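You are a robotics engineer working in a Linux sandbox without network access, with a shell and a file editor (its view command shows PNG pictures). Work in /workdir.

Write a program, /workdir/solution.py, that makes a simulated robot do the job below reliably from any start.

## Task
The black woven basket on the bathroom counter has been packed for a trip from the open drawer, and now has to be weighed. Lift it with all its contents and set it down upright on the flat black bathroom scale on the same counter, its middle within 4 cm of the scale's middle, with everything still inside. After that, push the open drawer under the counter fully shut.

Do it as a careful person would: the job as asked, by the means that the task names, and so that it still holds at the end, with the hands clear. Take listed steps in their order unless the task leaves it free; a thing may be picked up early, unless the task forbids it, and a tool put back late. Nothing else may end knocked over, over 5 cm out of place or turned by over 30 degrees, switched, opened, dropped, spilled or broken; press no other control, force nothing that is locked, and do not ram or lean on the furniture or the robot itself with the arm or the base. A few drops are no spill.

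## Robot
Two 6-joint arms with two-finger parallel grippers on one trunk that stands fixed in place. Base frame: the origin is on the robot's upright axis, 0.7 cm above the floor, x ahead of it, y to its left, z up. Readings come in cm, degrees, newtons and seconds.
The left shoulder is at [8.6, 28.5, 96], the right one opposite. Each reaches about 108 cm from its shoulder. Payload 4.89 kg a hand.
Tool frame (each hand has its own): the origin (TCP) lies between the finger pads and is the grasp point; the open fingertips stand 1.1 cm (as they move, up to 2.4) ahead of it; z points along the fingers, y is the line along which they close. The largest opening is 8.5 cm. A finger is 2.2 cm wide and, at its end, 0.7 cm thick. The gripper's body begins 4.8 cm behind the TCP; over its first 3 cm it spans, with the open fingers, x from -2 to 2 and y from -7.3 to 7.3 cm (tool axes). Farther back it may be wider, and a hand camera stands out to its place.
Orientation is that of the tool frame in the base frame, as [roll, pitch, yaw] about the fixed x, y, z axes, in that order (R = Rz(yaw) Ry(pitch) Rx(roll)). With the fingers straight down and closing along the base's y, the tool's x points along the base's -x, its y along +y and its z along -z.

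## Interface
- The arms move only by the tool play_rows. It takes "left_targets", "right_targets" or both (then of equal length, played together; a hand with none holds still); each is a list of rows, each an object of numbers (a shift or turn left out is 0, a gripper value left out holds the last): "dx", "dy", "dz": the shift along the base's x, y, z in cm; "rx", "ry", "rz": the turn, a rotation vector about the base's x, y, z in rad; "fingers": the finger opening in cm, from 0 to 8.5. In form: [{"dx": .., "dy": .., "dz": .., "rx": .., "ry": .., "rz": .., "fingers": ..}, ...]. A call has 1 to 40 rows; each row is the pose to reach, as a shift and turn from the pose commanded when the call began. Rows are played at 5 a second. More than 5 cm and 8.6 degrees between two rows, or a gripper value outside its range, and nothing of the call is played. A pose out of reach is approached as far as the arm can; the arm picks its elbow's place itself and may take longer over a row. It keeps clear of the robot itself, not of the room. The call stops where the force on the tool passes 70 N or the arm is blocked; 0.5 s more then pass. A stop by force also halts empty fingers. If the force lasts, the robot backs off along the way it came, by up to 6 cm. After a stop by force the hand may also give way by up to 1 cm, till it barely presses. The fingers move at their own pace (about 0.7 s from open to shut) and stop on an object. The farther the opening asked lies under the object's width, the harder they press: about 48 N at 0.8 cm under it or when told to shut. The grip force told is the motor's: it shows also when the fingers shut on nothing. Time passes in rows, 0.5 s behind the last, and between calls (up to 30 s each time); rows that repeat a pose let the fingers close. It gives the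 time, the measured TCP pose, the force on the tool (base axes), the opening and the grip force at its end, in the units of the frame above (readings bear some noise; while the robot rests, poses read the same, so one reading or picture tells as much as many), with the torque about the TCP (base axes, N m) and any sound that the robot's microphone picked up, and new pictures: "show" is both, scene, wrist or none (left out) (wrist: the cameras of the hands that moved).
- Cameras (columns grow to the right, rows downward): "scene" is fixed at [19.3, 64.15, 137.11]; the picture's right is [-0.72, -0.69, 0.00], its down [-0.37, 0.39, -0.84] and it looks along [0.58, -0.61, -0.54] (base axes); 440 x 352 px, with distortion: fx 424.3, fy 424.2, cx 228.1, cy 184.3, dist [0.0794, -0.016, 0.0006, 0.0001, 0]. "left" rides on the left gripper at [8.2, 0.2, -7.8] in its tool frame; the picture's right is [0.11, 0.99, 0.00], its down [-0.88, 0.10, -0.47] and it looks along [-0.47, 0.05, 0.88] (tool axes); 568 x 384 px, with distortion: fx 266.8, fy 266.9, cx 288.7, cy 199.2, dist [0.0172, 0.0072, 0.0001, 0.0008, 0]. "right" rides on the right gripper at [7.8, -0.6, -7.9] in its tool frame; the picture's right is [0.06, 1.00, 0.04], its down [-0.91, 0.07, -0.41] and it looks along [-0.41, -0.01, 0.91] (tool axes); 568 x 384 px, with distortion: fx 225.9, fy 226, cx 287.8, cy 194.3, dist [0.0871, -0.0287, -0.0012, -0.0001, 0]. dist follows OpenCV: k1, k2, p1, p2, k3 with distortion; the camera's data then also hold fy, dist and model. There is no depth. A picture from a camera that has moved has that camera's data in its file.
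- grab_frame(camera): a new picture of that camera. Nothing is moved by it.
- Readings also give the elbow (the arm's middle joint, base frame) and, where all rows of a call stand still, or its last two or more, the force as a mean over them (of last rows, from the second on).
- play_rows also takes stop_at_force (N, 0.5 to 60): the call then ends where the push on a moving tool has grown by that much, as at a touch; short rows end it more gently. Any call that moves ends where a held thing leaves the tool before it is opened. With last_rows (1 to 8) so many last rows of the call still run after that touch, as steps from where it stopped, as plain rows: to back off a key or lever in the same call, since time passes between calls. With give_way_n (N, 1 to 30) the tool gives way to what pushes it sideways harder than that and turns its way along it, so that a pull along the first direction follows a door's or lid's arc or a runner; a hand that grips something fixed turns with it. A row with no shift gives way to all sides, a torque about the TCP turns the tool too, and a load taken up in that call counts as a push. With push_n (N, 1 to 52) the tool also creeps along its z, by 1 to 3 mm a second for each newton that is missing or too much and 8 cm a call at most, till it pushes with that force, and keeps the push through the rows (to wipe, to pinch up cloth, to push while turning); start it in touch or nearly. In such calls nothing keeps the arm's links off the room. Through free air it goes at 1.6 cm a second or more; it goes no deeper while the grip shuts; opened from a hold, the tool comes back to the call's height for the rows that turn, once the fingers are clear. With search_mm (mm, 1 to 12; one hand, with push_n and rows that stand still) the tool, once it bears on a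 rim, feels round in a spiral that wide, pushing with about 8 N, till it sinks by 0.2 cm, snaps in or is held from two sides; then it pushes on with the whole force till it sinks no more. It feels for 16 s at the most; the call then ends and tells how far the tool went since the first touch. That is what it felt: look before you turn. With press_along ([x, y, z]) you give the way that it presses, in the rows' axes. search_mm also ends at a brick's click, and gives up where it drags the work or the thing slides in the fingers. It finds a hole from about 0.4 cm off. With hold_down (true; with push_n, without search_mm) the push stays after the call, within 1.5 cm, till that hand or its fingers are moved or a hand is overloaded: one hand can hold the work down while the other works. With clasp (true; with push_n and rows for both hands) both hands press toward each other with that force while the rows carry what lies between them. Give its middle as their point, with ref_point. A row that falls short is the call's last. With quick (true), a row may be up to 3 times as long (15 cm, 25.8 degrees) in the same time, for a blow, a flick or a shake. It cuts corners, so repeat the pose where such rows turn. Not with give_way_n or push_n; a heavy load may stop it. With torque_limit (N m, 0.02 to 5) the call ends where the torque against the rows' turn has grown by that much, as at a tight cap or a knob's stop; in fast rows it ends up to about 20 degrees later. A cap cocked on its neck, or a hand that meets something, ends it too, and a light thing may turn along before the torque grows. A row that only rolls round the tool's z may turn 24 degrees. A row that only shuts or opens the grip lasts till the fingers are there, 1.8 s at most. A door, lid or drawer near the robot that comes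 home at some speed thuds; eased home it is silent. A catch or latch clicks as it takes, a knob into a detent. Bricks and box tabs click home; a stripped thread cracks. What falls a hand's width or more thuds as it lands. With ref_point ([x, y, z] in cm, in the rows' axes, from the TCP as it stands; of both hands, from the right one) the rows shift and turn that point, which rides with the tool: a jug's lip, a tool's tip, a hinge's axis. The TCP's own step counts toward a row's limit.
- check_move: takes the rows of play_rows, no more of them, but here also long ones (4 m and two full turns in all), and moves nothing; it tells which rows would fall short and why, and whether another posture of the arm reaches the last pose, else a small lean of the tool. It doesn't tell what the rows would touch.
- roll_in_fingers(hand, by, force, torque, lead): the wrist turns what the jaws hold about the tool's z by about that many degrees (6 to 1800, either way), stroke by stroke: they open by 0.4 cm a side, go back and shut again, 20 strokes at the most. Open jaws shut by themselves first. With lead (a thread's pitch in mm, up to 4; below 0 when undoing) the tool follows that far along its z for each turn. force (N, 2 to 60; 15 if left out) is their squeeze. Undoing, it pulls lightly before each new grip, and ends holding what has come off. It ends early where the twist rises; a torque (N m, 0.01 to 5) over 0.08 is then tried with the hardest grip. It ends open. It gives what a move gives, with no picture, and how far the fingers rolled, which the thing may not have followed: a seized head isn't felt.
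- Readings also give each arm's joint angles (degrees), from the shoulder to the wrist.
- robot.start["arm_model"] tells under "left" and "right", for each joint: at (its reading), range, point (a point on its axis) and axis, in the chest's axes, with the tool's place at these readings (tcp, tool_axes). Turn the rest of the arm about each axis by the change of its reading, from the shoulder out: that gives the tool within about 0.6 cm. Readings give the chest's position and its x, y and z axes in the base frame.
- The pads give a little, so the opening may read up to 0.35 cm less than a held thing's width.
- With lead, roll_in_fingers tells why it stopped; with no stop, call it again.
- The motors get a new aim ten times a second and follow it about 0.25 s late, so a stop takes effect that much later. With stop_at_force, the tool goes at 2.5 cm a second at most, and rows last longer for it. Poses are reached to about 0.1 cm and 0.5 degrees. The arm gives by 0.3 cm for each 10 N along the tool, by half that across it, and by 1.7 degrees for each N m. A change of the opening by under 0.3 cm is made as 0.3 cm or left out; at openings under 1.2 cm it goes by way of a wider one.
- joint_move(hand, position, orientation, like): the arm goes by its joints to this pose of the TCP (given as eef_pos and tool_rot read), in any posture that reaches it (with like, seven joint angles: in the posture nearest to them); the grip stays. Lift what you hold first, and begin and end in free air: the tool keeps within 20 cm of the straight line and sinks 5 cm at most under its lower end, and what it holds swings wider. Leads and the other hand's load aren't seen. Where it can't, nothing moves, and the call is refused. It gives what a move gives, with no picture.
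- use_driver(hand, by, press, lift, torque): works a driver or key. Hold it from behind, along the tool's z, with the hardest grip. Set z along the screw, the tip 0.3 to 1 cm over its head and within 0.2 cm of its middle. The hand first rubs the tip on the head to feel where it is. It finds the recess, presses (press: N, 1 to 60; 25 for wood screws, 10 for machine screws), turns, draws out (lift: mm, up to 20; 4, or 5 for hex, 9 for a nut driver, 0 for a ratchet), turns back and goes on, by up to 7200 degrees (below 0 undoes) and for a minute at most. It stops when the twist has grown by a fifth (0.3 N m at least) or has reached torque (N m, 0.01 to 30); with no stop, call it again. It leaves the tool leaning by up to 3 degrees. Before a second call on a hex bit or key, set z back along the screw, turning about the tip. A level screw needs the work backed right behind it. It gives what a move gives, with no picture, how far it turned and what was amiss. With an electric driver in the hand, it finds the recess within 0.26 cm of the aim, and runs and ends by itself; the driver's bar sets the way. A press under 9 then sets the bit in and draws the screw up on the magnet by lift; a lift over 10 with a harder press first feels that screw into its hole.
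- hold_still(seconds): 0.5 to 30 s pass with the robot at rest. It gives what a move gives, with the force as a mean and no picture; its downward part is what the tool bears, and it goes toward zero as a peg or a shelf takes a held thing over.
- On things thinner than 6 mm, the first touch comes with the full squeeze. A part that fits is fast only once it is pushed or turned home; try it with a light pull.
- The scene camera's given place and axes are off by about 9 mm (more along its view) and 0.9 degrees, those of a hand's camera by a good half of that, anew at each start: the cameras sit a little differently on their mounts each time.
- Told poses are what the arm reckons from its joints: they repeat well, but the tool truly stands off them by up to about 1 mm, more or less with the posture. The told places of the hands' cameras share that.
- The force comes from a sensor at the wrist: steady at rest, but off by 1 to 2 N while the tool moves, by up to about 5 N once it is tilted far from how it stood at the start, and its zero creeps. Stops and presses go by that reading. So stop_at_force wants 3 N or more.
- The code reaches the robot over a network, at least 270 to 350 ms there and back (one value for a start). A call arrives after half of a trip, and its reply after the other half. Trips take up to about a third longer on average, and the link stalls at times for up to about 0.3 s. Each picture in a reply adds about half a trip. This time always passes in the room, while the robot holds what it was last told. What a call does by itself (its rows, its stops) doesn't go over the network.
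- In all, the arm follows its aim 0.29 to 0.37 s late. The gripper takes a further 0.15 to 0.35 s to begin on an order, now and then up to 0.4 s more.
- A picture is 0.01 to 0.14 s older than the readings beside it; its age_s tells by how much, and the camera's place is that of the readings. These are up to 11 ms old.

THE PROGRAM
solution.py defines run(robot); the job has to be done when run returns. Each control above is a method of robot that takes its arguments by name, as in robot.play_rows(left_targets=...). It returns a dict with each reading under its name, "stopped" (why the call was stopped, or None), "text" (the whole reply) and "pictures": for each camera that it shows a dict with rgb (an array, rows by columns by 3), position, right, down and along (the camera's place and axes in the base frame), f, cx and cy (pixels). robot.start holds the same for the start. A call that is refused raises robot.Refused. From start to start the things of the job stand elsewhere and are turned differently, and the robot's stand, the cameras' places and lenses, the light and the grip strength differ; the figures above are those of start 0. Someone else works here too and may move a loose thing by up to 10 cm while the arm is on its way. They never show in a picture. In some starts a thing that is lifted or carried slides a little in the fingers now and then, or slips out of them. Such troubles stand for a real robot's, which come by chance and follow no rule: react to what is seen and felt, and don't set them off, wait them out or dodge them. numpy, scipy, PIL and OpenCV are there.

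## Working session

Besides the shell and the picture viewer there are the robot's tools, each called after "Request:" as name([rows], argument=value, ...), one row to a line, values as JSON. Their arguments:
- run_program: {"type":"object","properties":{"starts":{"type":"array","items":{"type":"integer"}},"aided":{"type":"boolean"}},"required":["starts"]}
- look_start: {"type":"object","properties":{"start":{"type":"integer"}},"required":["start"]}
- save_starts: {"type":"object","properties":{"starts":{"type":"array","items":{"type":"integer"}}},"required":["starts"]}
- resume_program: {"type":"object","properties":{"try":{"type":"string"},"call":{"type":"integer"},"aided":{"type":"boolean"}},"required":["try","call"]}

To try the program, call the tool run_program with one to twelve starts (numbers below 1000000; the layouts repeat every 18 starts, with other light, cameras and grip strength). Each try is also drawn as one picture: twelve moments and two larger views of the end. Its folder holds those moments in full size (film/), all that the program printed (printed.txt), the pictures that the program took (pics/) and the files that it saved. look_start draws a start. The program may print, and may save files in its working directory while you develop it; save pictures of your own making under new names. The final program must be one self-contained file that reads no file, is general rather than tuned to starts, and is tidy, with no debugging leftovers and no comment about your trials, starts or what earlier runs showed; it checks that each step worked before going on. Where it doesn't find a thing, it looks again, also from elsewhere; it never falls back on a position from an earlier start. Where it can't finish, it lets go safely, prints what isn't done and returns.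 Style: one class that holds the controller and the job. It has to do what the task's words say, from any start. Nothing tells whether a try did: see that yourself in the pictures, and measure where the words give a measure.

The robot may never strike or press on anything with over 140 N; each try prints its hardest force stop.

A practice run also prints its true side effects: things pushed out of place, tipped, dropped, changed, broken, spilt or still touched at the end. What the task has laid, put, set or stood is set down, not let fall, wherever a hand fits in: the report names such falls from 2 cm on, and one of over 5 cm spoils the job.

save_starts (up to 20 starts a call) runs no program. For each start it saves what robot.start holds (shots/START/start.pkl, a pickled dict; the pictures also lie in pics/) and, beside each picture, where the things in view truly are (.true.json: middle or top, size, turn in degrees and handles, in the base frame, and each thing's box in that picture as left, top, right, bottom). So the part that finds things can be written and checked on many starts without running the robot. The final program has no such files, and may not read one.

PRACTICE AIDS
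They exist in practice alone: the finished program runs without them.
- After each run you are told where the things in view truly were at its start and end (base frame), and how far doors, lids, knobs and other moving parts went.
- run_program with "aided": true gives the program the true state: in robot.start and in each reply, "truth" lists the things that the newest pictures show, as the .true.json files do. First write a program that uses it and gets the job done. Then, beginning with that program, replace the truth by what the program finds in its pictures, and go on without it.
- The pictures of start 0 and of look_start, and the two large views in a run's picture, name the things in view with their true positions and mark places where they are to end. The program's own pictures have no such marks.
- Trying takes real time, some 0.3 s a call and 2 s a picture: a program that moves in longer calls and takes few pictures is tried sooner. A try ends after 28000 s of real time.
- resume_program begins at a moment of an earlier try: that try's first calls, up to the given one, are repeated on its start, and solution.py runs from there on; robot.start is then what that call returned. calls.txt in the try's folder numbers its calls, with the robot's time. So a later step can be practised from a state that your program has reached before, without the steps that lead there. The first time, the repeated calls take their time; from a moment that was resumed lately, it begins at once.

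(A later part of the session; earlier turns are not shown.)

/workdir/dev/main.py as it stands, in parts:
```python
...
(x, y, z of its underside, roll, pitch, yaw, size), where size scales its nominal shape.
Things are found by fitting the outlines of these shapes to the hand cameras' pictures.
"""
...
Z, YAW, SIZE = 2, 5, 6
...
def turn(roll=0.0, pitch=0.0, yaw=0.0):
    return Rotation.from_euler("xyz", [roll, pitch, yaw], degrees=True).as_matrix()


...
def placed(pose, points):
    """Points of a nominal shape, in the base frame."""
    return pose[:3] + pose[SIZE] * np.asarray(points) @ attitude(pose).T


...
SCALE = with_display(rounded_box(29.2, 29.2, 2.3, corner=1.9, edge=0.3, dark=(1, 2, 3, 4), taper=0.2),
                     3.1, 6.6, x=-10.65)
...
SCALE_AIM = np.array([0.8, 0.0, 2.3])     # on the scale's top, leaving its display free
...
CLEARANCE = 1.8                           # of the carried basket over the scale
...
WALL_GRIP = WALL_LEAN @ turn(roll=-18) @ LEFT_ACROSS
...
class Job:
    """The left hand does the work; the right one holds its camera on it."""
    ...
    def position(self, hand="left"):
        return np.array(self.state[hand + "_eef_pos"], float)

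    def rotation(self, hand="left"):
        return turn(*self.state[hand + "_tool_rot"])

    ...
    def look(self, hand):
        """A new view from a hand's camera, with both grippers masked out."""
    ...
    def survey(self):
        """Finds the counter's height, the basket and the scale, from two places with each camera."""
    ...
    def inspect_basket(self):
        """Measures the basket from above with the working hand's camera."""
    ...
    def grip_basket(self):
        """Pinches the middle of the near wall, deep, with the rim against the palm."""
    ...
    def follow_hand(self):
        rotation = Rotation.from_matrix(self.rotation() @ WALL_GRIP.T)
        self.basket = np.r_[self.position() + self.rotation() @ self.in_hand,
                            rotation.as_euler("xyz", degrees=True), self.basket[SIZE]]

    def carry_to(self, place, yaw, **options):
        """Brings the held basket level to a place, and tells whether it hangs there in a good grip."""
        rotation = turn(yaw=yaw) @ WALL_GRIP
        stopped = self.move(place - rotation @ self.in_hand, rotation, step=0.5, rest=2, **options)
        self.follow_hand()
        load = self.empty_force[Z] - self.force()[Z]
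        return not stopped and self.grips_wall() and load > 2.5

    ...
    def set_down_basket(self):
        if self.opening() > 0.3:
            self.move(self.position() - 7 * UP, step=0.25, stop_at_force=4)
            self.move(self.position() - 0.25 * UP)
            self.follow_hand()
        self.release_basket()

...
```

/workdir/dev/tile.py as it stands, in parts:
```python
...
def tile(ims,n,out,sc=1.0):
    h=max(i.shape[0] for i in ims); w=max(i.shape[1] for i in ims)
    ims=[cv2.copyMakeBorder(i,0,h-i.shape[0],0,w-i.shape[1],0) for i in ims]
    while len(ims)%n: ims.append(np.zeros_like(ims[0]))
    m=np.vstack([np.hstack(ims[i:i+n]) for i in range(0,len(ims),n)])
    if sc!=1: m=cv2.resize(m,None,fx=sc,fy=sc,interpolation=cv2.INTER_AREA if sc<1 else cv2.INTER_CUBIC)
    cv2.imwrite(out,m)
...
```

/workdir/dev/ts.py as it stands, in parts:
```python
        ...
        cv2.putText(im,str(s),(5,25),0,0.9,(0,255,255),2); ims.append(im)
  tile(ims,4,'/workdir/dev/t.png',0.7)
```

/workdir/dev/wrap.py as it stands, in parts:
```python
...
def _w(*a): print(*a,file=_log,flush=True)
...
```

Request:
run_program(starts=[112,119,111,124])

```text
start 112: the program ran to its end; ended at 118 s after 48 calls; force stops 0; side effects: none; picture: runs/015_start112/film.png
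truly, at the start (base frame, cm): black woven basket middle [73.9, -8.2, 92.1], turned -173.0 degrees; bathroom scale pan top [81.3, 28.3, 87.6], turned -82.0 degrees; top far right counter drawer middle [72.5, 27.9, 64.3], slid to 10.32 (shut 0.0, open 39.2); blotting papers box middle [73.0, -3.1, 92.3], turned -87.0 degrees; vapor rub box middle [73.5, -15.1, 95.4], turned -165.0 degrees; hairbrush middle [76.3, -2.8, 95.5], turned 91.0 degrees; heat patches box middle [73.4, -4.1, 88.2], turned -83.0 degrees; cotton balls box middle [74.7, -15.0, 89.2], turned -173.0 degrees; room spray can middle [72.2, -32.9, 97.4], turned -90.0 degrees
truly, at the end (base frame, cm): black woven basket middle [79.9, 28.1, 94.5], turned -173.0 degrees; top far right counter drawer middle [82.7, 28.8, 64.3], slid to -0.0 (shut 0.0, open 39.2); room spray can middle [72.2, -32.9, 97.4], turned -90.0 degrees; tanning mousse can middle [74.1, -48.9, 95.5], turned -115.0 degrees; bathroom scale middle [79.4, 28.0, 86.3], turned -82.0 degrees; heat patches box middle [79.6, 32.1, 90.7], turned -84.0 degrees; body mist can middle [81.7, -32.1, 96.4], turned -105.0 degrees; cotton balls box middle [80.7, 21.2, 91.7], turned -173.0 degrees; blotting papers box middle [79.3, 33.1, 94.8], turned -88.0 degrees; vapor rub box middle [79.5, 21.1, 97.9], turned -165.0 degrees; left arm of the red reading glasses middle [78.6, -41.8, 87.5], turned to 0.0 degrees (shut 0.0, open 80.0)
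truly, parts that move: top far right counter drawer slides from 0 (shut) to 392 (open) mm: 103.2 at the start, -0 to 103.2 on the way, -0 at the end; soap dispenser pump slides from 0 (shut) to 13 (open) mm: -0 at the start, -0 to -0 on the way, -0 at the end; left arm of the red reading glasses turns from 0 (shut) to 80 (open) degrees: 0 at the start, 0 to 0 on the way, 0 at the end; right arm of the red reading glasses turns from 0 (shut) to 80 (open) degrees: 0 at the start, 0 to 0 on the way, 0 at the end; pin tin lid turns from 0 (shut) to 110 (open) degrees: -0 at the start, -0 to -0 on the way, -0 at the end; middle far right counter drawer slides from 0 (shut) to 392 (open) mm: 0 at the start, 0 to 0 on the way, 0 at the end
The basket stands on the scale and the drawer is shut.

start 119: the program ran to its end; ended at 161 s after 63 calls; force stops 0; side effects: red hairbrush was pushed out of place; picture: runs/015_start119/film.png
truly, at the start (base frame, cm): black woven basket middle [68.4, -27.0, 81.3], turned 176.0 degrees; bathroom scale pan top [79.6, 14.2, 77.3], turned -93.0 degrees; top far right counter drawer middle [71.3, 6.2, 56.5], slid to 9.21 (shut 0.0, open 35.0); hairbrush middle [71.5, -22.7, 84.4], turned 80.0 degrees; blotting papers box middle [68.6, -22.4, 81.5], turned -98.0 degrees; vapor rub box middle [66.9, -33.0, 84.3], turned -176.0 degrees; heat patches box middle [68.7, -23.3, 77.8], turned -94.0 degrees; cotton balls box middle [68.0, -33.1, 78.7], turned 176.0 degrees; room spray can middle [63.3, -47.4, 86.0], turned -98.0 degrees; bathroom scale middle [77.9, 14.3, 76.2], turned -93.0 degrees; body mist can middle [71.9, -48.0, 85.1], turned -113.0 degrees; scent refill can middle [84.8, -45.2, 85.6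], turned -108.0 degrees; basin stopper middle [90.8, -14.7, 76.3], turned -148.0 degrees; soap dispenser pump middle [98.6, -13.9, 89.6], slid to -0.0 (shut 0.0, open 1.2)
truly, at the end (base frame, cm): black woven basket middle [78.9, 14.2, 83.5], turned 176.0 degrees; top far right counter drawer middle [80.4, 5.7, 56.5], slid to -0.0 (shut 0.0, open 35.0); bathroom scale middle [77.9, 14.3, 76.2], turned -93.0 degrees; cotton balls box middle [79.2, 8.6, 80.9], turned 174.0 degrees; heat patches box middle [79.2, 17.7, 80.0], turned -96.0 degrees; room spray can middle [63.3, -47.4, 86.0], turned -98.0 degrees; blotting papers box middle [78.4, 18.6, 83.7], turned -100.0 degrees; vapor rub box middle [78.7, 8.7, 86.5], turned -178.0 degrees; body mist can middle [71.9, -48.0, 85.1], turned -113.0 degrees
truly, parts that move: top far right counter drawer slides from 0 (shut) to 350 (open) mm: 92.1 at the start, -0 to 92.1 on the way, -0 at the end; soap dispenser pump slides from 0 (shut) to 12 (open) mm: -0 at the start, -0 to -0 on the way, -0 at the end; right arm of the red reading glasses turns from 0 (shut) to 80 (open) degrees: 0 at the start, 0 to 0 on the way, 0 at the end; left arm of the red reading glasses turns from 0 (shut) to 80 (open) degrees: 0 at the start, 0 to 0 on the way, 0 at the end; pin tin lid turns from 0 (shut) to 110 (open) degrees: -0 at the start, -0 to -0 on the way, -0 at the end; pin tin lid turns from 0 (shut) to 110 (open) degrees: -0 at the start, -0 to -0 on the way, -0 at the end; pin tin lid turns from 0 (shut) to 110 (open) degrees: -0 at the start, -0 to -0 on the way, -0 at the end; middle far right counter drawer slides from 0 (shut) to 350 (open) mm: 0 at the start, 0 to 0 on the way, 0 at the end
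The basket stands on the scale and the drawer is shut.

start 111: the program ran to its end; ended at 127 s after 52 calls; force stops 0; side effects: none; picture: runs/015_start111/film.png
truly, at the start (base frame, cm): black woven basket middle [73.2, -16.0, 82.9], turned -177.0 degrees; bathroom scale pan top [78.8, 20.7, 78.7], turned -88.0 degrees; top far right counter drawer middle [72.7, 16.9, 57.5], slid to 9.43 (shut 0.0, open 35.8); vapor rub box middle [72.4, -22.2, 85.9], turned -169.0 degrees; hairbrush middle [75.8, -11.2, 86.0], turned 87.0 degrees; blotting papers box middle [72.7, -11.3, 83.1], turned -91.0 degrees; heat patches box middle [73.0, -12.2, 79.3], turned -87.0 degrees; cotton balls box middle [73.5, -22.2, 80.3], turned -177.0 degrees; room spray can middle [70.1, -38.6, 87.7], turned -92.0 degrees; body mist can middle [78.9, -38.2, 86.8], turned -107.0 degrees; bathroom scale middle [77.1, 20.6, 77.6], turned -88.0 degrees; scent refill can middle [91.8, -34.1, 87.2], turned -102.0 degrees; soap dispenser pump middle [101.8, -9.1, 91.4], slid to -0.0 (shut 0.0, open 1.2); left arm of the red reading glasses middle [75.6, -47.0, 78.6], turned to 0.0 degrees (shut 0.0, open 80.0); jewelry dish middle [91.0, 59.9, 77.1], turned -180.0 degrees; ultrasonic cleaner start button middle [101.5, 50.3, 81.4], slid to -0.0 (shut 0.0, open 0.3)
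truly, at the end (base frame, cm): black woven basket middle [77.8, 20.3, 85.1], turned -178.0 degrees; top far right counter drawer middle [82.1, 17.3, 57.5], slid to -0.0 (shut 0.0, open 35.8); bathroom scale middle [77.1, 20.6, 77.6], turned -88.0 degrees; cotton balls box middle [77.9, 14.1, 82.5], turned -178.0 degrees; heat patches box middle [77.6, 24.1, 81.6], turned -88.0 degrees; vapor rub box middle [76.8, 14.1, 88.2], turned -170.0 degrees; blotting papers box middle [77.4, 25.0, 85.3], turned -92.0 degrees; nail brush middle [81.1, 18.0, 54.0], turned -89.0 degrees; room spray can middle [70.1, -38.6, 87.7], turned -92.0 degrees; pin tin lid middle [80.3, 27.0, 54.0], turned to -0.0 degrees (shut 0.0, open 110.0); pumice stone middle [82.3, 7.0, 54.0], turned -79.0 degrees; hairbrush middle [80.4, 25.0, 88.3], turned 86.0 degrees; tanning mousse can middle [71.2, -53.3, 86.0], turned -117.0 degrees; body mist can middle [78.9, -38.2, 86.8], turned -107.0 degrees
truly, parts that move: top far right counter drawer slides from 0 (shut) to 358 (open) mm: 94.3 at the start, -0 to 94.4 on the way, -0 at the end; soap dispenser pump slides from 0 (shut) to 12 (open) mm: -0 at the start, -0 to -0 on the way, -0 at the end; left arm of the red reading glasses turns from 0 (shut) to 80 (open) degrees: 0 at the start, 0 to 0 on the way, 0 at the end; ultrasonic cleaner start button slides from 0 (shut) to 3 (open) mm: -0 at the start, -0 to -0 on the way, -0 at the end; right arm of the red reading glasses turns from 0 (shut) to 80 (open) degrees: 0 at the start, 0 to 0 on the way, 0 at the end; pin tin lid turns from 0 (shut) to 110 (open) degrees: -0 at the start, -0 to -0 on the way, -0 at the end; pin tin lid turns from 0 (shut) to 110 (open) degrees: -0 at the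 start, -0 to -0 on the way, -0 at the end; pin tin lid turns from 0 (shut) to 110 (open) degrees: -0 at the start, -0 to -0 on the way, -0 at the end
The basket stands on the scale and the drawer is shut.

start 124: the program ran to its end; ended at 132 s after 51 calls; force stops 0; side effects: none; picture: runs/015_start124/film.png
truly, at the start (base frame, cm): black woven basket middle [74.7, -15.3, 82.9], turned 178.0 degrees; bathroom scale pan top [85.6, 26.5, 78.8], turned -108.0 degrees; top far right counter drawer middle [75.8, 17.3, 57.9], slid to 9.28 (shut 0.0, open 35.3); vapor rub box middle [73.4, -21.4, 85.9], turned -174.0 degrees; blotting papers box middle [74.6, -10.6, 83.1], turned -96.0 degrees; room spray can middle [71.8, -37.2, 87.7], turned -94.0 degrees; hairbrush middle [77.6, -10.8, 86.0], turned 82.0 degrees; cotton balls box middle [74.5, -21.4, 80.3], turned 178.0 degrees; heat patches box middle [74.8, -11.6, 79.4], turned -92.0 degrees; body mist can middle [80.4, -37.1, 86.7], turned -109.0 degrees; bathroom scale middle [84.0, 27.0, 77.7], turned -108.0 degrees; soaking bowl middle [77.1, 73.0, 79.7], turned -179.0 degrees; tanning mousse can middle [72.6, -51.8, 86.0], turned -119.0 degrees; left arm of the red reading glasses middle [77.0, -45.6, 78.7], turned to 0.0 degrees (shut 0.0, open 80.0); scent refill can middle [93.3, -33.4, 87.2], turned -104.0 degrees; silver ring middle [94.6, 58.0, 77.3], turned -179.0 degrees
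truly, at the end (base frame, cm): black woven basket middle [84.1, 26.8, 85.1], turned 162.0 degrees; top far right counter drawer middle [85.1, 17.5, 57.9], slid to -0.0 (shut 0.0, open 35.3); cotton balls box middle [82.2, 21.0, 82.5], turned 162.0 degrees; vapor rub box middle [81.1, 21.3, 88.1], turned 170.0 degrees; bathroom scale middle [84.0, 27.0, 77.7], turned -108.0 degrees; pumice stone middle [83.4, 8.0, 54.5], turned -90.0 degrees; pin tin lid middle [83.5, 27.0, 54.5], turned to -0.0 degrees (shut 0.0, open 110.0); nail brush middle [86.2, 18.4, 54.5], turned -88.0 degrees; heat patches box middle [85.3, 30.3, 81.6], turned -108.0 degrees; room spray can middle [71.8, -37.2, 87.7], turned -94.0 degrees; blotting papers box middle [85.4, 31.2, 85.3], turned -112.0 degrees; tanning mousse can middle [72.6, -51.8, 86.0], turned -119.0 degrees
truly, parts that move: top far right counter drawer slides from 0 (shut) to 353 (open) mm: 92.8 at the start, 0 to 92.8 on the way, -0 at the end; left arm of the red reading glasses turns from 0 (shut) to 80 (open) degrees: 0 at the start, 0 to 0 on the way, 0 at the end; soap dispenser pump slides from 0 (shut) to 12 (open) mm: -0 at the start, -0 to -0 on the way, -0 at the end; right arm of the red reading glasses turns from 0 (shut) to 80 (open) degrees: 0 at the start, 0 to 0 on the way, 0 at the end; pin tin lid turns from 0 (shut) to 110 (open) degrees: -0 at the start, -0 to -0 on the way, -0 at the end; ultrasonic cleaner start button slides from 0 (shut) to 3 (open) mm: -0 at the start, -0 to -0 on the way, -0 at the end; ultrasonic cleaner lid turns from 0 (shut) to 105 (open) degrees: -0 at the start, -0 to -0 on the way, -0 at the end; pin tin lid turns from 0 (shut) to 110 (open) degrees: -0 at the start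, -0 to -0 on the way, -0 at the end
The basket stands on the scale and the drawer is shut.
```

```bash
cd /workdir && cat runs/015_start119/log.txt | cut -c1-200; tail -15 runs/015_start112/log.txt | cut -c1-200; sed -n 14,24p runs/012_start119/log.txt | cut -c1-200; cat runs/015_start119/printed.txt
```

```text
1 survey 2.2 [53.45, 16.76, 123.04] [0.9, 0.3, -0.2] [-0.04, 0.13, -0.03] 8.53 0.1  
2 survey 5.8 [78.06, 17.97, 121.98] [0.4, 0.8, 0.5] [-0.08, 0.11, -0.04] 8.53 0.1  
5 survey 9.1 [77.97, 36.02, 122.01] [0.4, -0.1, 0.7] [0.07, 0.13, -0.03] 8.53 0.0  
  LOC basket 2 [67.87, -27.1, 75.91, -0.0, -0.0, -3.92, 0.94] sight 0.85 share 0.97 score 1.06 
  LOC scale 2 [77.91, 14.01, 74.27, -0.0, 0.0, -2.83, 0.94] sight 0.98 share 0.97 score 0.82 
8 inspect_basket 16.2 [58.89, -21.13, 109.27] [1.2, 0.7, 1.6] [0.02, 0.26, -0.1] 8.53 0.0  
  LOC basket 1 [67.65, -28.22, 75.67, -0.0, -0.0, -2.2, 0.94] sight 1.00 share 0.80 score 0.39 
  LOC basket 1 [68.18, -27.23, 74.59, 0.0, 0.0, -3.22, 0.94] sight 0.93 share 0.90 score 0.49 
11 grip_basket 19.7 [56.62, -26.97, 93.73] [1.7, 0.3, 0.0] [-0.03, 0.28, -0.08] 5.03 0.0  
  LOC basket 1 [68.01, -27.89, 75.26, -0.01, -0.0, -3.94, 0.94] sight 0.82 share 0.80 score 0.32 
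13 grip_basket 24.6 [58.45, -27.18, 86.49] [0.7, 0.2, 1.0] [0.02, 0.17, -0.05] 5.03 0.0  
14 grip_basket 26.4 [58.44, -27.18, 86.49] [0.8, 0.5, 0.7] [-0.05, 0.18, -0.04] 2.65 0.5  
15 grip_basket 30.0 [59.15, -27.22, 83.36] [0.2, -0.2, 0.9] [0.06, 0.16, -0.01] 2.65 0.2  stopped in row 14 (left hand): TOUCH
  LOC basket 1 [68.28, -27.55, 74.91, -0.0, 0.0, -3.73, 0.94] sight 0.69 share 0.79 score 0.28 
17 grip_basket 32.7 [59.1, -27.16, 83.5] [3.2, 0.9, 0.6] [-0.14, 0.49, -0.06] 0.68 93.0  
18 carry_to 35.6 [59.03, -27.2, 87.32] [1.1, 0.5, -8.7] [-0.16, 0.95, -0.08] 0.68 92.8  
19 carry_to 40.3 [61.11, -19.17, 87.37] [0.8, 0.6, -8.6] [-0.1, 0.96, -0.06] 0.68 90.0  stopped in row 9 (left hand): TOUCH
20 set_down_basket 44.3 [61.01, -19.16, 84.15] [0.2, 0.7, -7.1] [-0.05, 0.9, -0.03] 0.68 92.3  stopped in row 16 (left hand): TOUCH
21 set_down_basket 45.6 [60.98, -19.2, 84.06] [-0.1, -1.8, -2.5] [0.32, 0.83, -0.03] 0.68 92.3  
22 release_basket 48.4 [60.93, -19.17, 84.05] [1.6, -0.2, -0.2] [0.01, 0.24, -0.07] 2.58 0.0  
23 release_basket 54.0 [58.48, -19.19, 94.62] [0.7, 0.1, -0.2] [-0.04, 0.13, -0.03] 2.58 0.4  
24 inspect_basket 56.0 [61.0, -13.27, 109.08] [1.3, -0.1, 0.1] [0.02, 0.21, -0.07] 8.47 0.2  
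  LOC basket 1 [68.93, -21.2, 76.79, -5.31, -1.52, -5.17, 0.94] sight 1.00 share 0.92 score 0.52 
  LOC basket 1 [70.02, -19.31, 74.54, 0.66, 0.09, -3.61, 0.94] sight 0.93 share 0.82 score 0.41 
27 grip_basket 59.5 [58.58, -19.28, 93.67] [0.8, 0.6, -0.2] [-0.09, 0.15, -0.06] 5.07 0.0  
  LOC basket 1 [68.8, -21.4, 77.07, -6.4, -1.18, -5.84, 0.94] sight 0.81 share 0.96 score 0.46 
29 grip_basket 64.3 [60.18, -19.31, 86.43] [1.0, 0.2, 1.0] [0.02, 0.2, -0.05] 5.07 0.0  
30 grip_basket 66.3 [60.17, -19.31, 86.43] [1.1, 0.2, 1.1] [0.02, 0.22, -0.05] 2.55 0.3  
31 grip_basket 69.8 [60.96, -19.31, 83.34] [0.5, 0.0, 1.6] [0.04, 0.14, -0.01] 2.55 0.0  stopped in row 13 (left hand): TOUCH
  LOC basket 1 [69.1, -21.12, 76.67, -5.38, -1.1, -6.11, 0.94] sight 0.67 share 0.98 score 0.40 
33 grip_basket 72.5 [60.99, -19.29, 83.47] [1.2, -0.3, 2.5] [0.17, 0.26, 0.0] 0.68 92.9  
34 carry_to 75.4 [60.8, -19.25, 87.35] [1.3, 0.0, -8.7] [-0.06, 1.04, -0.03] 0.68 92.9  
35 carry_to 90.5 [69.56, 13.88, 87.4] [0.6, -0.3, -7.5] [0.01, 1.05, -0.04] 0.68 92.6  
36 carry_to_scale 93.2 [69.57, 13.92, 87.41] [0.7, 0.2, -8.4] [-0.08, 0.97, -0.02] 0.68 92.4  
  LOC scale 2 [77.79, 14.3, 74.89, -0.0, 0.0, -3.17, 0.94] sight 0.32 share 0.90 score 0.31 
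39 set_down_basket 96.5 [69.57, 13.94, 86.76] [0.8, -0.3, -5.6] [0.3, 0.83, -0.04] 0.68 92.5  stopped in row 6 (left hand): TOUCH
40 set_down_basket 97.9 [69.58, 13.88, 86.6] [0.8, 0.8, -3.1] [0.47, 0.77, -0.04] 0.68 91.6  
41 release_basket 100.7 [69.54, 13.86, 86.56] [1.7, 0.1, 0.2] [-0.01, 0.27, -0.07] 2.65 0.0  
42 release_basket 106.2 [67.04, 13.82, 97.21] [0.9, -0.1, 0.5] [0.04, 0.17, -0.07] 2.58 0.1  
43 inspect_basket 108.8 [69.63, 19.88, 111.52] [1.3, 0.1, 0.6] [0.03, 0.24, -0.08] 8.47 0.2  
  LOC basket 1 [77.8, 12.08, 78.29, 4.55, 2.71, -3.46, 0.94] sight 1.00 share 0.79 score 0.47 
  LOC basket 1 [78.5, 13.93, 76.77, 0.4, 1.55, -4.0, 0.94] sight 0.93 share 0.86 score 0.49 
46 view_drawer 113.9 [54.93, 9.02, 103.62] [0.9, -0.1, -0.3] [0.05, 0.12, -0.02] 8.47 0.0  
48 view_drawer 116.4 [37.89, 9.04, 98.63] [1.0, -1.0, -1.0] [0.17, 0.14, 0.0] 8.47 0.0  
  LOC drawer 2 [57.43, 7.39, 71.37, -0.0, -0.0, -2.39, 0.94] sight 0.93 share 1.00 score 0.99 
  OPEN 9.25 (/k 9.80) handle [53.94, 7.54, 60.05]
50 grip_handle 120.5 [42.95, 7.91, 68.02] [0.9, 0.4, 0.3] [-0.07, 0.13, -0.01] 4.49 0.2  
52 grip_handle 123.8 [49.86, 7.71, 62.01] [-1.0, -1.0, -3.4] [0.04, -0.39, 0.22] 4.49 0.0  
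53 grip_handle 127.6 [54.16, 7.55, 59.95] [-3.9, -0.9, -1.4] [0.01, -0.45, 0.14] 4.49 0.5  
54 grip_handle 130.2 [54.14, 7.55, 59.86] [-1.3, -1.4, -3.1] [0.08, -0.39, 0.31] 3.16 0.0  
55 grip_handle 132.3 [54.14, 7.55, 59.86] [-1.4, -1.9, -3.2] [0.09, -0.41, 0.37] 2.18 0.1  
56 grip_handle 134.9 [54.26, 7.53, 60.22] [-1.2, -1.3, -1.8] [0.09, -0.56, 0.28] 1.39 1.6  
57 grip_handle 137.2 [54.36, 7.55, 60.44] [0.8, -0.2, -1.7] [0.06, -0.4, 0.57] 0.88 93.2  
58 push_drawer 141.4 [59.61, 7.28, 60.43] [-2.9, -6.9, -4.5] [0.26, -0.44, 1.05] 0.88 92.4  
59 push_drawer 149.8 [63.18, 7.08, 60.41] [-1.2, -9.0, -4.6] [0.28, -0.39, 1.06] 0.88 92.8  
60 push_drawer 152.1 [63.21, 7.08, 60.41] [-2.8, -5.0, -3.6] [-0.01, -0.07, 0.13] 0.88 92.9  stopped in row 7 (left hand): TOUCH
61 release_handle 154.4 [63.11, 7.32, 60.39] [-4.0, 0.8, -3.8] [0.03, -0.49, 0.27] 3.47 0.1  
62 release_handle 157.4 [59.14, 7.41, 62.25] [-0.8, -0.8, -3.2] [0.05, -0.36, 0.2] 3.47 0.2  
63 release_handle 160.4 [42.96, 7.94, 68.09] [1.3, -0.5, 0.2] [0.09, 0.17, -0.02] 4.49 0.0  
  LOC drawer 2 [57.04, 26.92, 81.51, 0.0, 0.0, 5.33, 1.07] sight 0.95 share 1.00 score 1.03 
  OPEN 10.44 (/k 9.80) handle [53.12, 26.55, 68.73]
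34 grip_handle 79.7 [42.12, 25.56, 76.78] [-0.6, 0.6, 0.1] [-0.1, -0.04, 0.01] 4.52 0.0  
37 grip_handle 82.9 [49.49, 26.17, 71.29] [-1.5, -0.9, 0.3] [0.06, -0.1, 0.16] 4.52 0.0  
38 grip_handle 86.4 [53.29, 26.55, 68.64] [-2.9, -0.9, 0.7] [0.03, -0.18, 0.1] 4.52 0.2  
39 grip_handle 88.5 [53.3, 26.59, 68.6] [-1.2, -0.5, 0.0] [0.04, -0.09, 0.11] 3.2 0.1  
40 grip_handle 90.6 [53.3, 26.59, 68.6] [-1.2, -0.5, -0.4] [0.05, -0.14, 0.11] 2.18 0.2  
41 grip_handle 92.7 [53.32, 26.59, 68.62] [-0.3, -0.6, 1.7] [0.04, -0.04, 0.14] 1.4 0.5  
42 grip_handle 95.0 [53.38, 26.6, 68.79] [-0.5, -0.9, 1.1] [-0.15, -0.09, -0.34] 0.97 70.9  
43 push_drawer 99.7 [60.02, 27.19, 68.77] [-3.8, -1.0, -0.8] [0.27, -0.05, 0.69] 0.97 70.8  
44 push_drawer 108.0 [63.36, 27.5, 68.75] [-6.7, -0.7, -0.3] [-0.26, -0.16, -0.3] 0.97 70.4  
45 push_drawer 110.2 [63.37, 27.5, 68.75] [-2.0, -1.6, -0.9] [0.13, -0.11, 0.21] 0.97 70.9  stopped in row 7 (left hand): TOUCH
46 release_handle 112.3 [63.38, 27.61, 68.8] [-4.2, -0.9, 0.0] [0.03, -0.19, 0.13] 3.51 0.0  
47 release_handle 115.4 [59.72, 27.33, 71.37] [-0.3, -0.7, 0.2] [0.05, 0.01, 0.14] 3.51 0.1  
48 release_handle 117.9 [42.14, 25.53, 76.72] [0.1, 0.7, 0.1] [-0.1, 0.03, 0.01] 4.52 0.0  
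16 grip_basket 32.5 [59.17, -27.25, 83.48] [2.5, -0.6, 1.3] [0.1, 0.4, -0.07] 0.68 93.1  
17 carry_to 35.5 [59.07, -27.23, 87.37] [1.0, 0.1, -8.5] [-0.1, 0.92, -0.04] 0.68 92.8  
18 carry_to 54.0 [69.54, 13.88, 87.37] [0.9, -0.9, -8.8] [0.0, 0.95, -0.01] 0.68 92.3  
19 carry_to_scale 57.3 [69.53, 13.9, 87.37] [1.2, -1.0, -8.2] [0.07, 1.01, -0.01] 0.68 92.3  
  LOC scale 2 [77.77, 14.36, 75.0, -0.0, 0.0, -3.1, 0.94] sight 0.32 share 0.92 score 0.33 
22 set_down_basket 60.5 [69.5, 13.91, 86.77] [1.0, -0.4, -6.2] [0.21, 0.79, -0.07] 0.68 92.5  stopped in row 5 (left hand): TOUCH
23 set_down_basket 61.9 [69.46, 13.86, 86.65] [0.8, -1.1, -3.5] [0.45, 0.79, -0.03] 0.68 92.3  
24 release_basket 64.8 [69.42, 13.83, 86.63] [1.7, 0.5, 0.7] [-0.03, 0.28, -0.1] 2.65 0.1  
25 release_basket 70.3 [67.0, 13.81, 97.25] [1.6, 0.5, -0.5] [-0.09, 0.25, -0.08] 2.58 0.0  
26 inspect_basket 72.3 [69.5, 19.91, 111.57] [1.4, 0.4, 0.5] [-0.02, 0.25, -0.1] 8.47 0.0  
  LOC basket 1 [78.33, 13.9, 76.75, 0.34, 1.7, -3.67, 0.94] sight 0.93 share 0.86 score 0.49 
The basket stands on the scale and the drawer is shut.
```

```bash
cd /workdir && for d in runs/01[1235]_*; do echo $d; grep -E "carry_to|set_down" $d/log.txt | cut -c1-120 | grep -v carry_to_scale | tail -4; done
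```

```text
runs/011_start14
17 carry_to 34.8 [69.53, -21.47, 90.06] [0.1, 0.3, -9.0] [-0.13, 0.9, -0.05] 0.68 91.0 [78.7, -20.3, 87.8] -177.0 1 9.33
18 carry_to 57.5 [75.63, 31.75, 89.95] [-0.4, -0.3, -8.2] [0.13, 0.87, 0.0] 0.68 90.6 [84.9, 31.1, 87.4] 172.0 1 9.33 
22 set_down_basket 65.7 [75.6, 31.78, 88.52] [0.1, 0.0, -7.3] [0.1, 0.86, -0.05] 0.68 90.8 [84.9, 31.2, 85.9] 172.0 0 9.
23 set_down_basket 67.0 [75.58, 31.76, 88.5] [0.0, 0.2, -0.6] [0.16, 0.7, -0.03] 0.68 90.6 [84.9, 31.2, 86.0] 172.0 1 9.
runs/011_start17
17 carry_to 36.3 [59.85, -30.04, 99.34] [-0.2, -0.5, -8.6] [0.0, 0.78, 0.06] 0.78 78.4 [70.3, -29.9, 96.4] 179.0 1 10.39
18 carry_to 58.7 [74.77, 20.63, 99.41] [-0.6, -0.8, -8.2] [0.05, 0.78, 0.08] 0.81 78.6 [85.1, 20.8, 96.3] 180.0 0 10.39 
22 set_down_basket 66.4 [74.73, 20.57, 97.69] [0.2, -0.6, -5.6] [-0.18, 0.75, 0.08] 0.81 78.7 [85.0, 20.7, 94.7] 180.0 0
23 set_down_basket 67.7 [74.76, 20.58, 97.69] [-1.6, -1.3, 0.2] [-0.08, 0.75, 0.05] 0.81 78.9 [85.1, 20.7, 94.7] 179.0 0
runs/011_start5
17 carry_to 34.2 [67.51, -25.93, 99.64] [-0.6, 0.1, -5.8] [-0.13, 0.56, -0.02] 0.76 86.8 [77.8, -24.9, 96.7] 178.0 1 10.
18 carry_to 51.1 [80.47, 10.7, 99.65] [-0.8, -0.5, -6.0] [0.06, 0.51, 0.01] 0.76 87.2 [90.8, 9.7, 96.7] 167.0 1 10.35 
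22 set_down_basket 58.1 [80.46, 10.71, 97.94] [-0.2, 0.2, -3.3] [-0.03, 0.57, 0.0] 0.76 86.8 [90.8, 9.7, 95.0] 167.0 1 1
23 set_down_basket 59.4 [80.5, 10.75, 97.91] [-0.8, 0.1, 2.9] [-0.15, 0.38, -0.01] 0.76 86.7 [90.8, 9.7, 95.1] 167.0 1 1
runs/011_start8
17 carry_to 35.6 [67.56, -18.61, 88.07] [0.1, -0.8, -7.7] [-0.04, 0.65, 0.05] 0.69 41.8 [76.8, -17.7, 85.8] 180.0 1 9.31
18 carry_to 54.8 [76.68, 24.82, 88.12] [-0.1, -0.3, -8.0] [0.03, 0.61, 0.04] 0.69 43.2 [85.8, 23.6, 85.8] 167.0 0 9.31 
22 set_down_basket 62.0 [76.64, 24.84, 86.38] [-0.3, -0.3, -5.2] [0.13, 0.57, 0.03] 0.69 42.6 [85.7, 23.7, 84.1] 167.0 0
23 set_down_basket 63.4 [76.66, 24.87, 86.37] [-0.7, -1.3, 1.7] [0.5, 0.42, 0.04] 0.69 43.1 [85.8, 23.7, 84.1] 167.0 1 9
runs/012_start108
17 carry_to 33.4 [66.96, -16.04, 92.34] [-1.1, 0.3, -8.2] [-0.16, 0.54, 0.05] 0.7 69.2  
18 carry_to 50.2 [69.17, 22.72, 92.32] [-1.2, 0.4, -9.2] [-0.29, 0.48, 0.05] 0.7 69.1  
22 set_down_basket 56.8 [69.22, 22.79, 90.99] [-0.8, 0.5, -5.9] [-0.18, 0.55, 0.03] 0.7 69.5  stopped in row 8 (left han
23 set_down_basket 58.0 [69.21, 22.79, 90.98] [-1.1, 0.7, -1.4] [-0.24, 0.44, 0.04] 0.7 70.0  
runs/012_start109
17 carry_to 38.8 [66.77, -26.55, 89.59] [-0.2, 0.4, -6.6] [0.08, 0.64, -0.02] 0.68 22.4  
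18 carry_to 61.4 [78.33, 25.52, 89.6] [-0.1, 0.0, -5.7] [0.18, 0.63, 0.0] 0.68 22.9  
22 set_down_basket 69.8 [78.32, 25.56, 87.94] [0.3, 0.6, -4.9] [0.05, 0.67, -0.01] 0.68 22.1  stopped in row 9 (left han
23 set_down_basket 71.1 [78.3, 25.55, 87.93] [-0.1, 0.1, 0.1] [0.12, 0.55, 0.01] 0.68 23.0  
runs/012_start110
17 carry_to 34.5 [65.53, -18.9, 98.5] [0.2, -1.2, -7.2] [-0.01, 0.55, 0.03] 0.76 22.9  
18 carry_to 51.9 [70.76, 20.3, 98.42] [0.5, -1.0, -7.3] [-0.03, 0.55, 0.02] 0.76 22.9  
22 set_down_basket 58.6 [70.73, 20.27, 96.78] [1.2, -1.2, -5.7] [-0.06, 0.62, 0.01] 0.76 23.3  stopped in row 9 (left ha
23 set_down_basket 60.0 [70.72, 20.25, 96.76] [0.8, -1.5, 0.3] [-0.17, 0.42, 0.03] 0.76 22.5  
runs/012_start111
18 carry_to 50.8 [68.53, 19.22, 89.2] [-0.2, -0.4, -6.4] [-0.06, 0.78, 0.05] 0.67 37.8  
22 carry_to 57.0 [66.48, 19.73, 89.25] [0.1, 0.2, -6.4] [-0.14, 0.82, 0.02] 0.67 38.3  
26 set_down_basket 62.2 [66.48, 19.7, 87.51] [-0.1, 1.0, -3.8] [-0.16, 0.78, 0.01] 0.67 38.3  stopped in row 10 (left ha
27 set_down_basket 63.5 [66.46, 19.69, 87.5] [0.5, -0.6, 0.4] [-0.17, 0.64, -0.02] 0.67 37.8  
runs/012_start112
17 carry_to 34.0 [63.32, -10.06, 99.17] [-0.4, -0.8, -7.4] [-0.07, 0.85, 0.08] 0.74 71.0  
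18 carry_to 50.1 [69.58, 26.09, 99.14] [-1.0, -0.2, -7.5] [-0.14, 0.77, 0.09] 0.82 70.5  
22 set_down_basket 56.5 [69.61, 26.19, 98.05] [-0.4, -0.4, -5.1] [0.12, 0.8, 0.05] 0.82 70.6  stopped in row 7 (left han
23 set_down_basket 57.8 [69.58, 26.16, 97.98] [-0.9, -2.3, -0.4] [0.4, 0.7, 0.09] 0.82 70.2  
runs/012_start114
17 carry_to 36.8 [64.81, -18.53, 87.38] [0.0, 0.4, -5.9] [-0.17, 0.6, 0.01] 0.69 79.2  
18 carry_to 58.7 [74.26, 31.8, 87.33] [0.3, -0.1, -6.4] [-0.19, 0.62, 0.01] 0.69 80.0  
22 set_down_basket 65.5 [74.3, 31.81, 86.98] [0.9, 0.9, -4.2] [0.02, 0.62, -0.06] 0.69 80.0  stopped in row 5 (left hand
23 set_down_basket 67.0 [74.23, 31.76, 86.81] [0.0, -0.5, -0.8] [0.31, 0.5, -0.04] 0.69 80.3  
runs/012_start115
17 carry_to 34.0 [72.31, -10.59, 97.27] [-0.8, 0.1, -7.5] [-0.06, 0.85, 0.02] 0.77 83.7  
18 carry_to 53.4 [83.76, 30.75, 97.33] [-1.2, 0.1, -8.1] [0.07, 0.78, 0.05] 0.77 83.7  
22 set_down_basket 60.8 [83.82, 30.73, 95.58] [-1.4, 0.9, -6.8] [0.06, 0.72, 0.05] 0.77 83.9  stopped in row 10 (left ha
23 set_down_basket 62.2 [83.78, 30.82, 95.56] [-1.4, 0.7, 1.3] [0.56, 0.66, 0.03] 0.77 83.8  
runs/012_start117
17 carry_to 35.1 [64.28, -30.34, 99.79] [0.3, -1.5, -7.8] [0.06, 0.83, 0.02] 0.8 59.6  
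18 carry_to 56.6 [79.9, 17.74, 99.74] [0.2, -2.2, -7.5] [0.5, 0.81, 0.02] 0.8 59.8  
22 set_down_basket 64.1 [79.89, 17.75, 97.95] [0.8, -2.5, -4.7] [0.64, 0.76, 0.03] 0.8 59.5  stopped in row 10 (left han
23 set_down_basket 65.4 [79.87, 17.8, 97.94] [0.7, -1.8, -0.4] [0.08, 0.81, 0.09] 0.8 59.9  
runs/012_start118
17 carry_to 35.3 [62.67, -22.93, 92.06] [0.4, 0.6, -8.5] [-0.21, 0.9, -0.03] 0.73 78.1  
18 carry_to 58.7 [70.16, 31.65, 92.07] [0.0, 0.1, -7.8] [0.08, 0.87, 0.0] 0.73 77.7  
22 set_down_basket 66.2 [70.14, 31.64, 90.39] [0.9, 0.7, -7.0] [-0.02, 0.94, -0.02] 0.73 77.7  stopped in row 9 (left ha
23 set_down_basket 67.5 [70.17, 31.74, 90.38] [0.9, 2.0, 0.4] [-0.06, 0.71, 0.0] 0.73 77.8  
runs/012_start119
17 carry_to 35.5 [59.07, -27.23, 87.37] [1.0, 0.1, -8.5] [-0.1, 0.92, -0.04] 0.68 92.8  
18 carry_to 54.0 [69.54, 13.88, 87.37] [0.9, -0.9, -8.8] [0.0, 0.95, -0.01] 0.68 92.3  
22 set_down_basket 60.5 [69.5, 13.91, 86.77] [1.0, -0.4, -6.2] [0.21, 0.79, -0.07] 0.68 92.5  stopped in row 5 (left han
23 set_down_basket 61.9 [69.46, 13.86, 86.65] [0.8, -1.1, -3.5] [0.45, 0.79, -0.03] 0.68 92.3  
runs/012_start120
36 carry_to 80.1 [70.81, -3.27, 93.01] [-0.6, -1.9, -8.5] [0.11, 0.86, 0.06] 0.86 19.8  
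37 carry_to 91.0 [76.78, 19.62, 92.91] [-0.3, -1.8, -7.9] [0.08, 0.91, 0.05] 0.9 19.2  
41 set_down_basket 97.3 [76.77, 19.62, 91.59] [-0.3, -1.6, -7.5] [-0.03, 0.76, 0.07] 0.86 20.1  stopped in row 8 (left h
42 set_down_basket 98.7 [76.79, 19.64, 91.4] [-0.6, -1.2, -4.6] [-0.29, 0.51, 0.1] 0.82 19.6  
runs/012_start121
17 carry_to 36.6 [65.6, -19.67, 103.22] [1.2, 0.5, -8.8] [-0.18, 1.06, -0.04] 0.84 25.3  
18 carry_to 54.7 [70.28, 22.21, 103.11] [0.8, -0.3, -8.7] [-0.1, 0.96, 0.0] 0.84 24.7  
22 set_down_basket 61.9 [70.27, 22.19, 101.31] [0.3, 0.8, -4.7] [-0.29, 0.69, -0.01] 0.84 24.5  stopped in row 10 (left 
23 set_down_basket 63.4 [70.27, 22.17, 101.31] [1.5, 1.2, -0.7] [-0.59, 0.74, 0.01] 0.84 24.5  
runs/013_start114
27 carry_to 70.5 [73.41, 27.26, 87.35] [0.6, -0.1, -5.7] [-0.18, 0.68, -0.01] 0.69 80.1 [82.4, 28.9, 85.2] -174.0 1 [-1.
28 carry_to 73.9 [74.3, 31.84, 87.37] [-0.2, 0.5, -5.6] [-0.28, 0.58, 0.04] 0.69 79.8 [83.3, 33.6, 85.2] -174.0 0 [-1.1,
32 set_down_basket 81.6 [74.28, 31.77, 85.68] [0.1, 1.2, -4.2] [-0.29, 0.56, 0.0] 0.69 80.0 [83.2, 33.5, 83.6] -174.0 0 
33 set_down_basket 83.0 [74.29, 31.87, 85.65] [0.8, -1.1, 3.3] [-0.09, 0.59, -0.07] 0.69 79.3 [83.2, 33.6, 83.5] -173.0 
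runs/015_start111
18 carry_to 34.5 [64.0, -17.32, 89.25] [0.1, 0.3, -6.9] [-0.18, 0.8, -0.01] 0.67 37.7  
19 carry_to 50.6 [68.54, 19.24, 89.2] [0.1, 0.1, -6.3] [-0.1, 0.82, 0.01] 0.67 37.7  
23 set_down_basket 57.2 [68.53, 19.25, 87.53] [0.6, 0.3, -3.2] [0.04, 0.79, -0.01] 0.67 37.4  stopped in row 10 (left ha
24 set_down_basket 58.5 [68.51, 19.24, 87.52] [0.3, 0.4, 1.4] [0.04, 0.72, 0.03] 0.67 37.5  
runs/015_start112
18 carry_to 34.3 [63.24, -10.0, 99.13] [-0.7, -0.9, -7.7] [-0.07, 0.82, 0.09] 0.74 70.9  
19 carry_to 50.4 [69.68, 26.19, 99.19] [-0.8, -0.3, -7.8] [-0.12, 0.81, 0.09] 0.82 70.7  
23 set_down_basket 56.6 [69.66, 26.18, 98.32] [-0.3, -0.4, -6.3] [0.03, 0.9, 0.06] 0.82 70.6  stopped in row 6 (left han
24 set_down_basket 57.9 [69.64, 26.21, 98.29] [-0.9, -2.1, -0.8] [0.33, 0.71, 0.09] 0.82 70.9  
runs/015_start119
34 carry_to 75.4 [60.8, -19.25, 87.35] [1.3, 0.0, -8.7] [-0.06, 1.04, -0.03] 0.68 92.9  
35 carry_to 90.5 [69.56, 13.88, 87.4] [0.6, -0.3, -7.5] [0.01, 1.05, -0.04] 0.68 92.6  
39 set_down_basket 96.5 [69.57, 13.94, 86.76] [0.8, -0.3, -5.6] [0.3, 0.83, -0.04] 0.68 92.5  stopped in row 6 (left han
40 set_down_basket 97.9 [69.58, 13.88, 86.6] [0.8, 0.8, -3.1] [0.47, 0.77, -0.04] 0.68 91.6  
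runs/015_start124
18 carry_to 35.0 [65.17, -15.03, 88.99] [0.5, -0.1, -9.2] [-0.04, 0.78, -0.03] 0.68 27.7  
19 carry_to 54.6 [75.43, 29.67, 89.04] [0.4, 0.5, -8.8] [0.09, 0.75, -0.04] 0.68 27.9  
23 set_down_basket 62.7 [75.47, 29.66, 87.34] [0.3, 0.4, -6.5] [0.2, 0.68, 0.0] 0.68 28.0  stopped in row 9 (left hand):
24 set_down_basket 64.0 [75.5, 29.7, 87.34] [1.0, 1.0, -1.1] [-0.17, 0.7, -0.02] 0.68 27.1  
```

```bash
cd /workdir && cat > dev/crop.py <<'EOF'
import sys; from rec import *
ims=[]
for a in sys.argv[2:]:
    d,ix=a.split(':'); R=rec(d)
    for i in ix.split(','):
        n,k,r=R[int(i)]; im=r['pictures'][k['camera']]['rgb'][:,:,::-1].copy()
        im=cv2.resize(im[55:325,190:400],None,fx=1.8,fy=1.8,interpolation=cv2.INTER_CUBIC); im=(255*(im/255)**0.6).astype(np.uint8)
        cv2.putText(im,f'{d[:3]} {d[9:]}:{i}',(5,25),0,0.8,(0,0,255),2); ims.append(im)
tile(ims,int(sys.argv[1]),'/workdir/dev/t.png',1.0)
EOF
cd dev && python3 crop.py 4 015_start119:10,26,45 012_start119:27 012_start114:9,27 012_start120:9,46
```

```text
(no output)
```

View /workdir/dev/t.png

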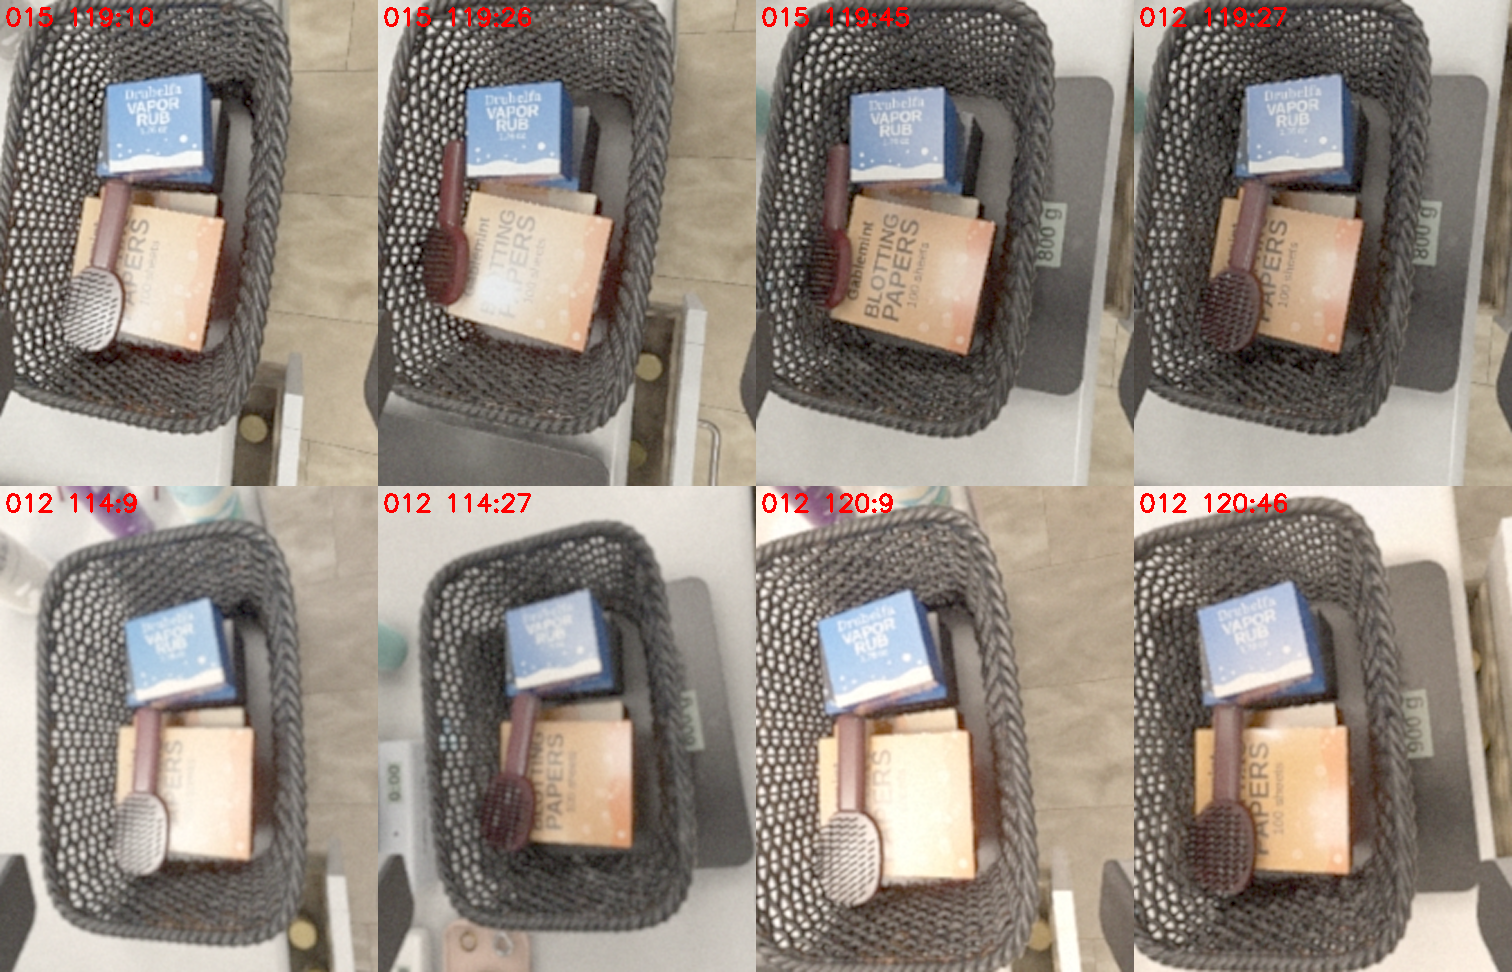

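```bash
cd /workdir/dev && cat > exp.py <<'EOF'


def _rel(j):
    T=j.robot.truth; b=T['black woven basket']; Rb=turn(yaw=b['yaw']+180); Rh=j.rotation()@WALL_GRIP.T
    s='   REL t%.0f inhand %s dyaw %.1f tilt %s ft %s |'%(j.state['time'],(Rh.T@(np.array(b['centre'])-j.position())).round(2).tolist(),(b['yaw']-Rotation.from_matrix(Rh).as_euler('xyz',degrees=True)[2])%360-180,b['tilt'],(np.array(b['foot_top_z'])-j.position()[2]).round(1).tolist())
    for n in ['vapor rub box','blotting papers box','hairbrush']:
        if n in T: s+=' %s %d %d'%((Rb.T@(np.array(T[n]['centre'])-b['centre'])).round(1).tolist(),(T[n]['yaw']-b['yaw'])%360,T[n]['tilt'])
    _w(s)
def _exp(self):
    self.survey(); self.inspect_basket()
    assert self.grip_basket()
    self.follow_hand(); _rel(self); home=self.basket.copy(); h=home[Z]+SCALE.height*home[SIZE]+CLEARANCE
    self.carry_to(np.r_[home[:2],h],home[YAW]); _rel(self); self.look('left')
    for i in range(3):
        p,y=(placed(self.scale,SCALE_AIM),self.scale[YAW]) if i%2==0 else (home,home[YAW])
        self.carry_to(np.r_[p[:2],h],y,stop_at_force=30); _rel(self); self.look('left')
    self.set_down_basket(); _rel(self)
Job.run=_exp
EOF
cat main.py wrap.py exp.py > ../solution.py
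```

```text
(no output)
```

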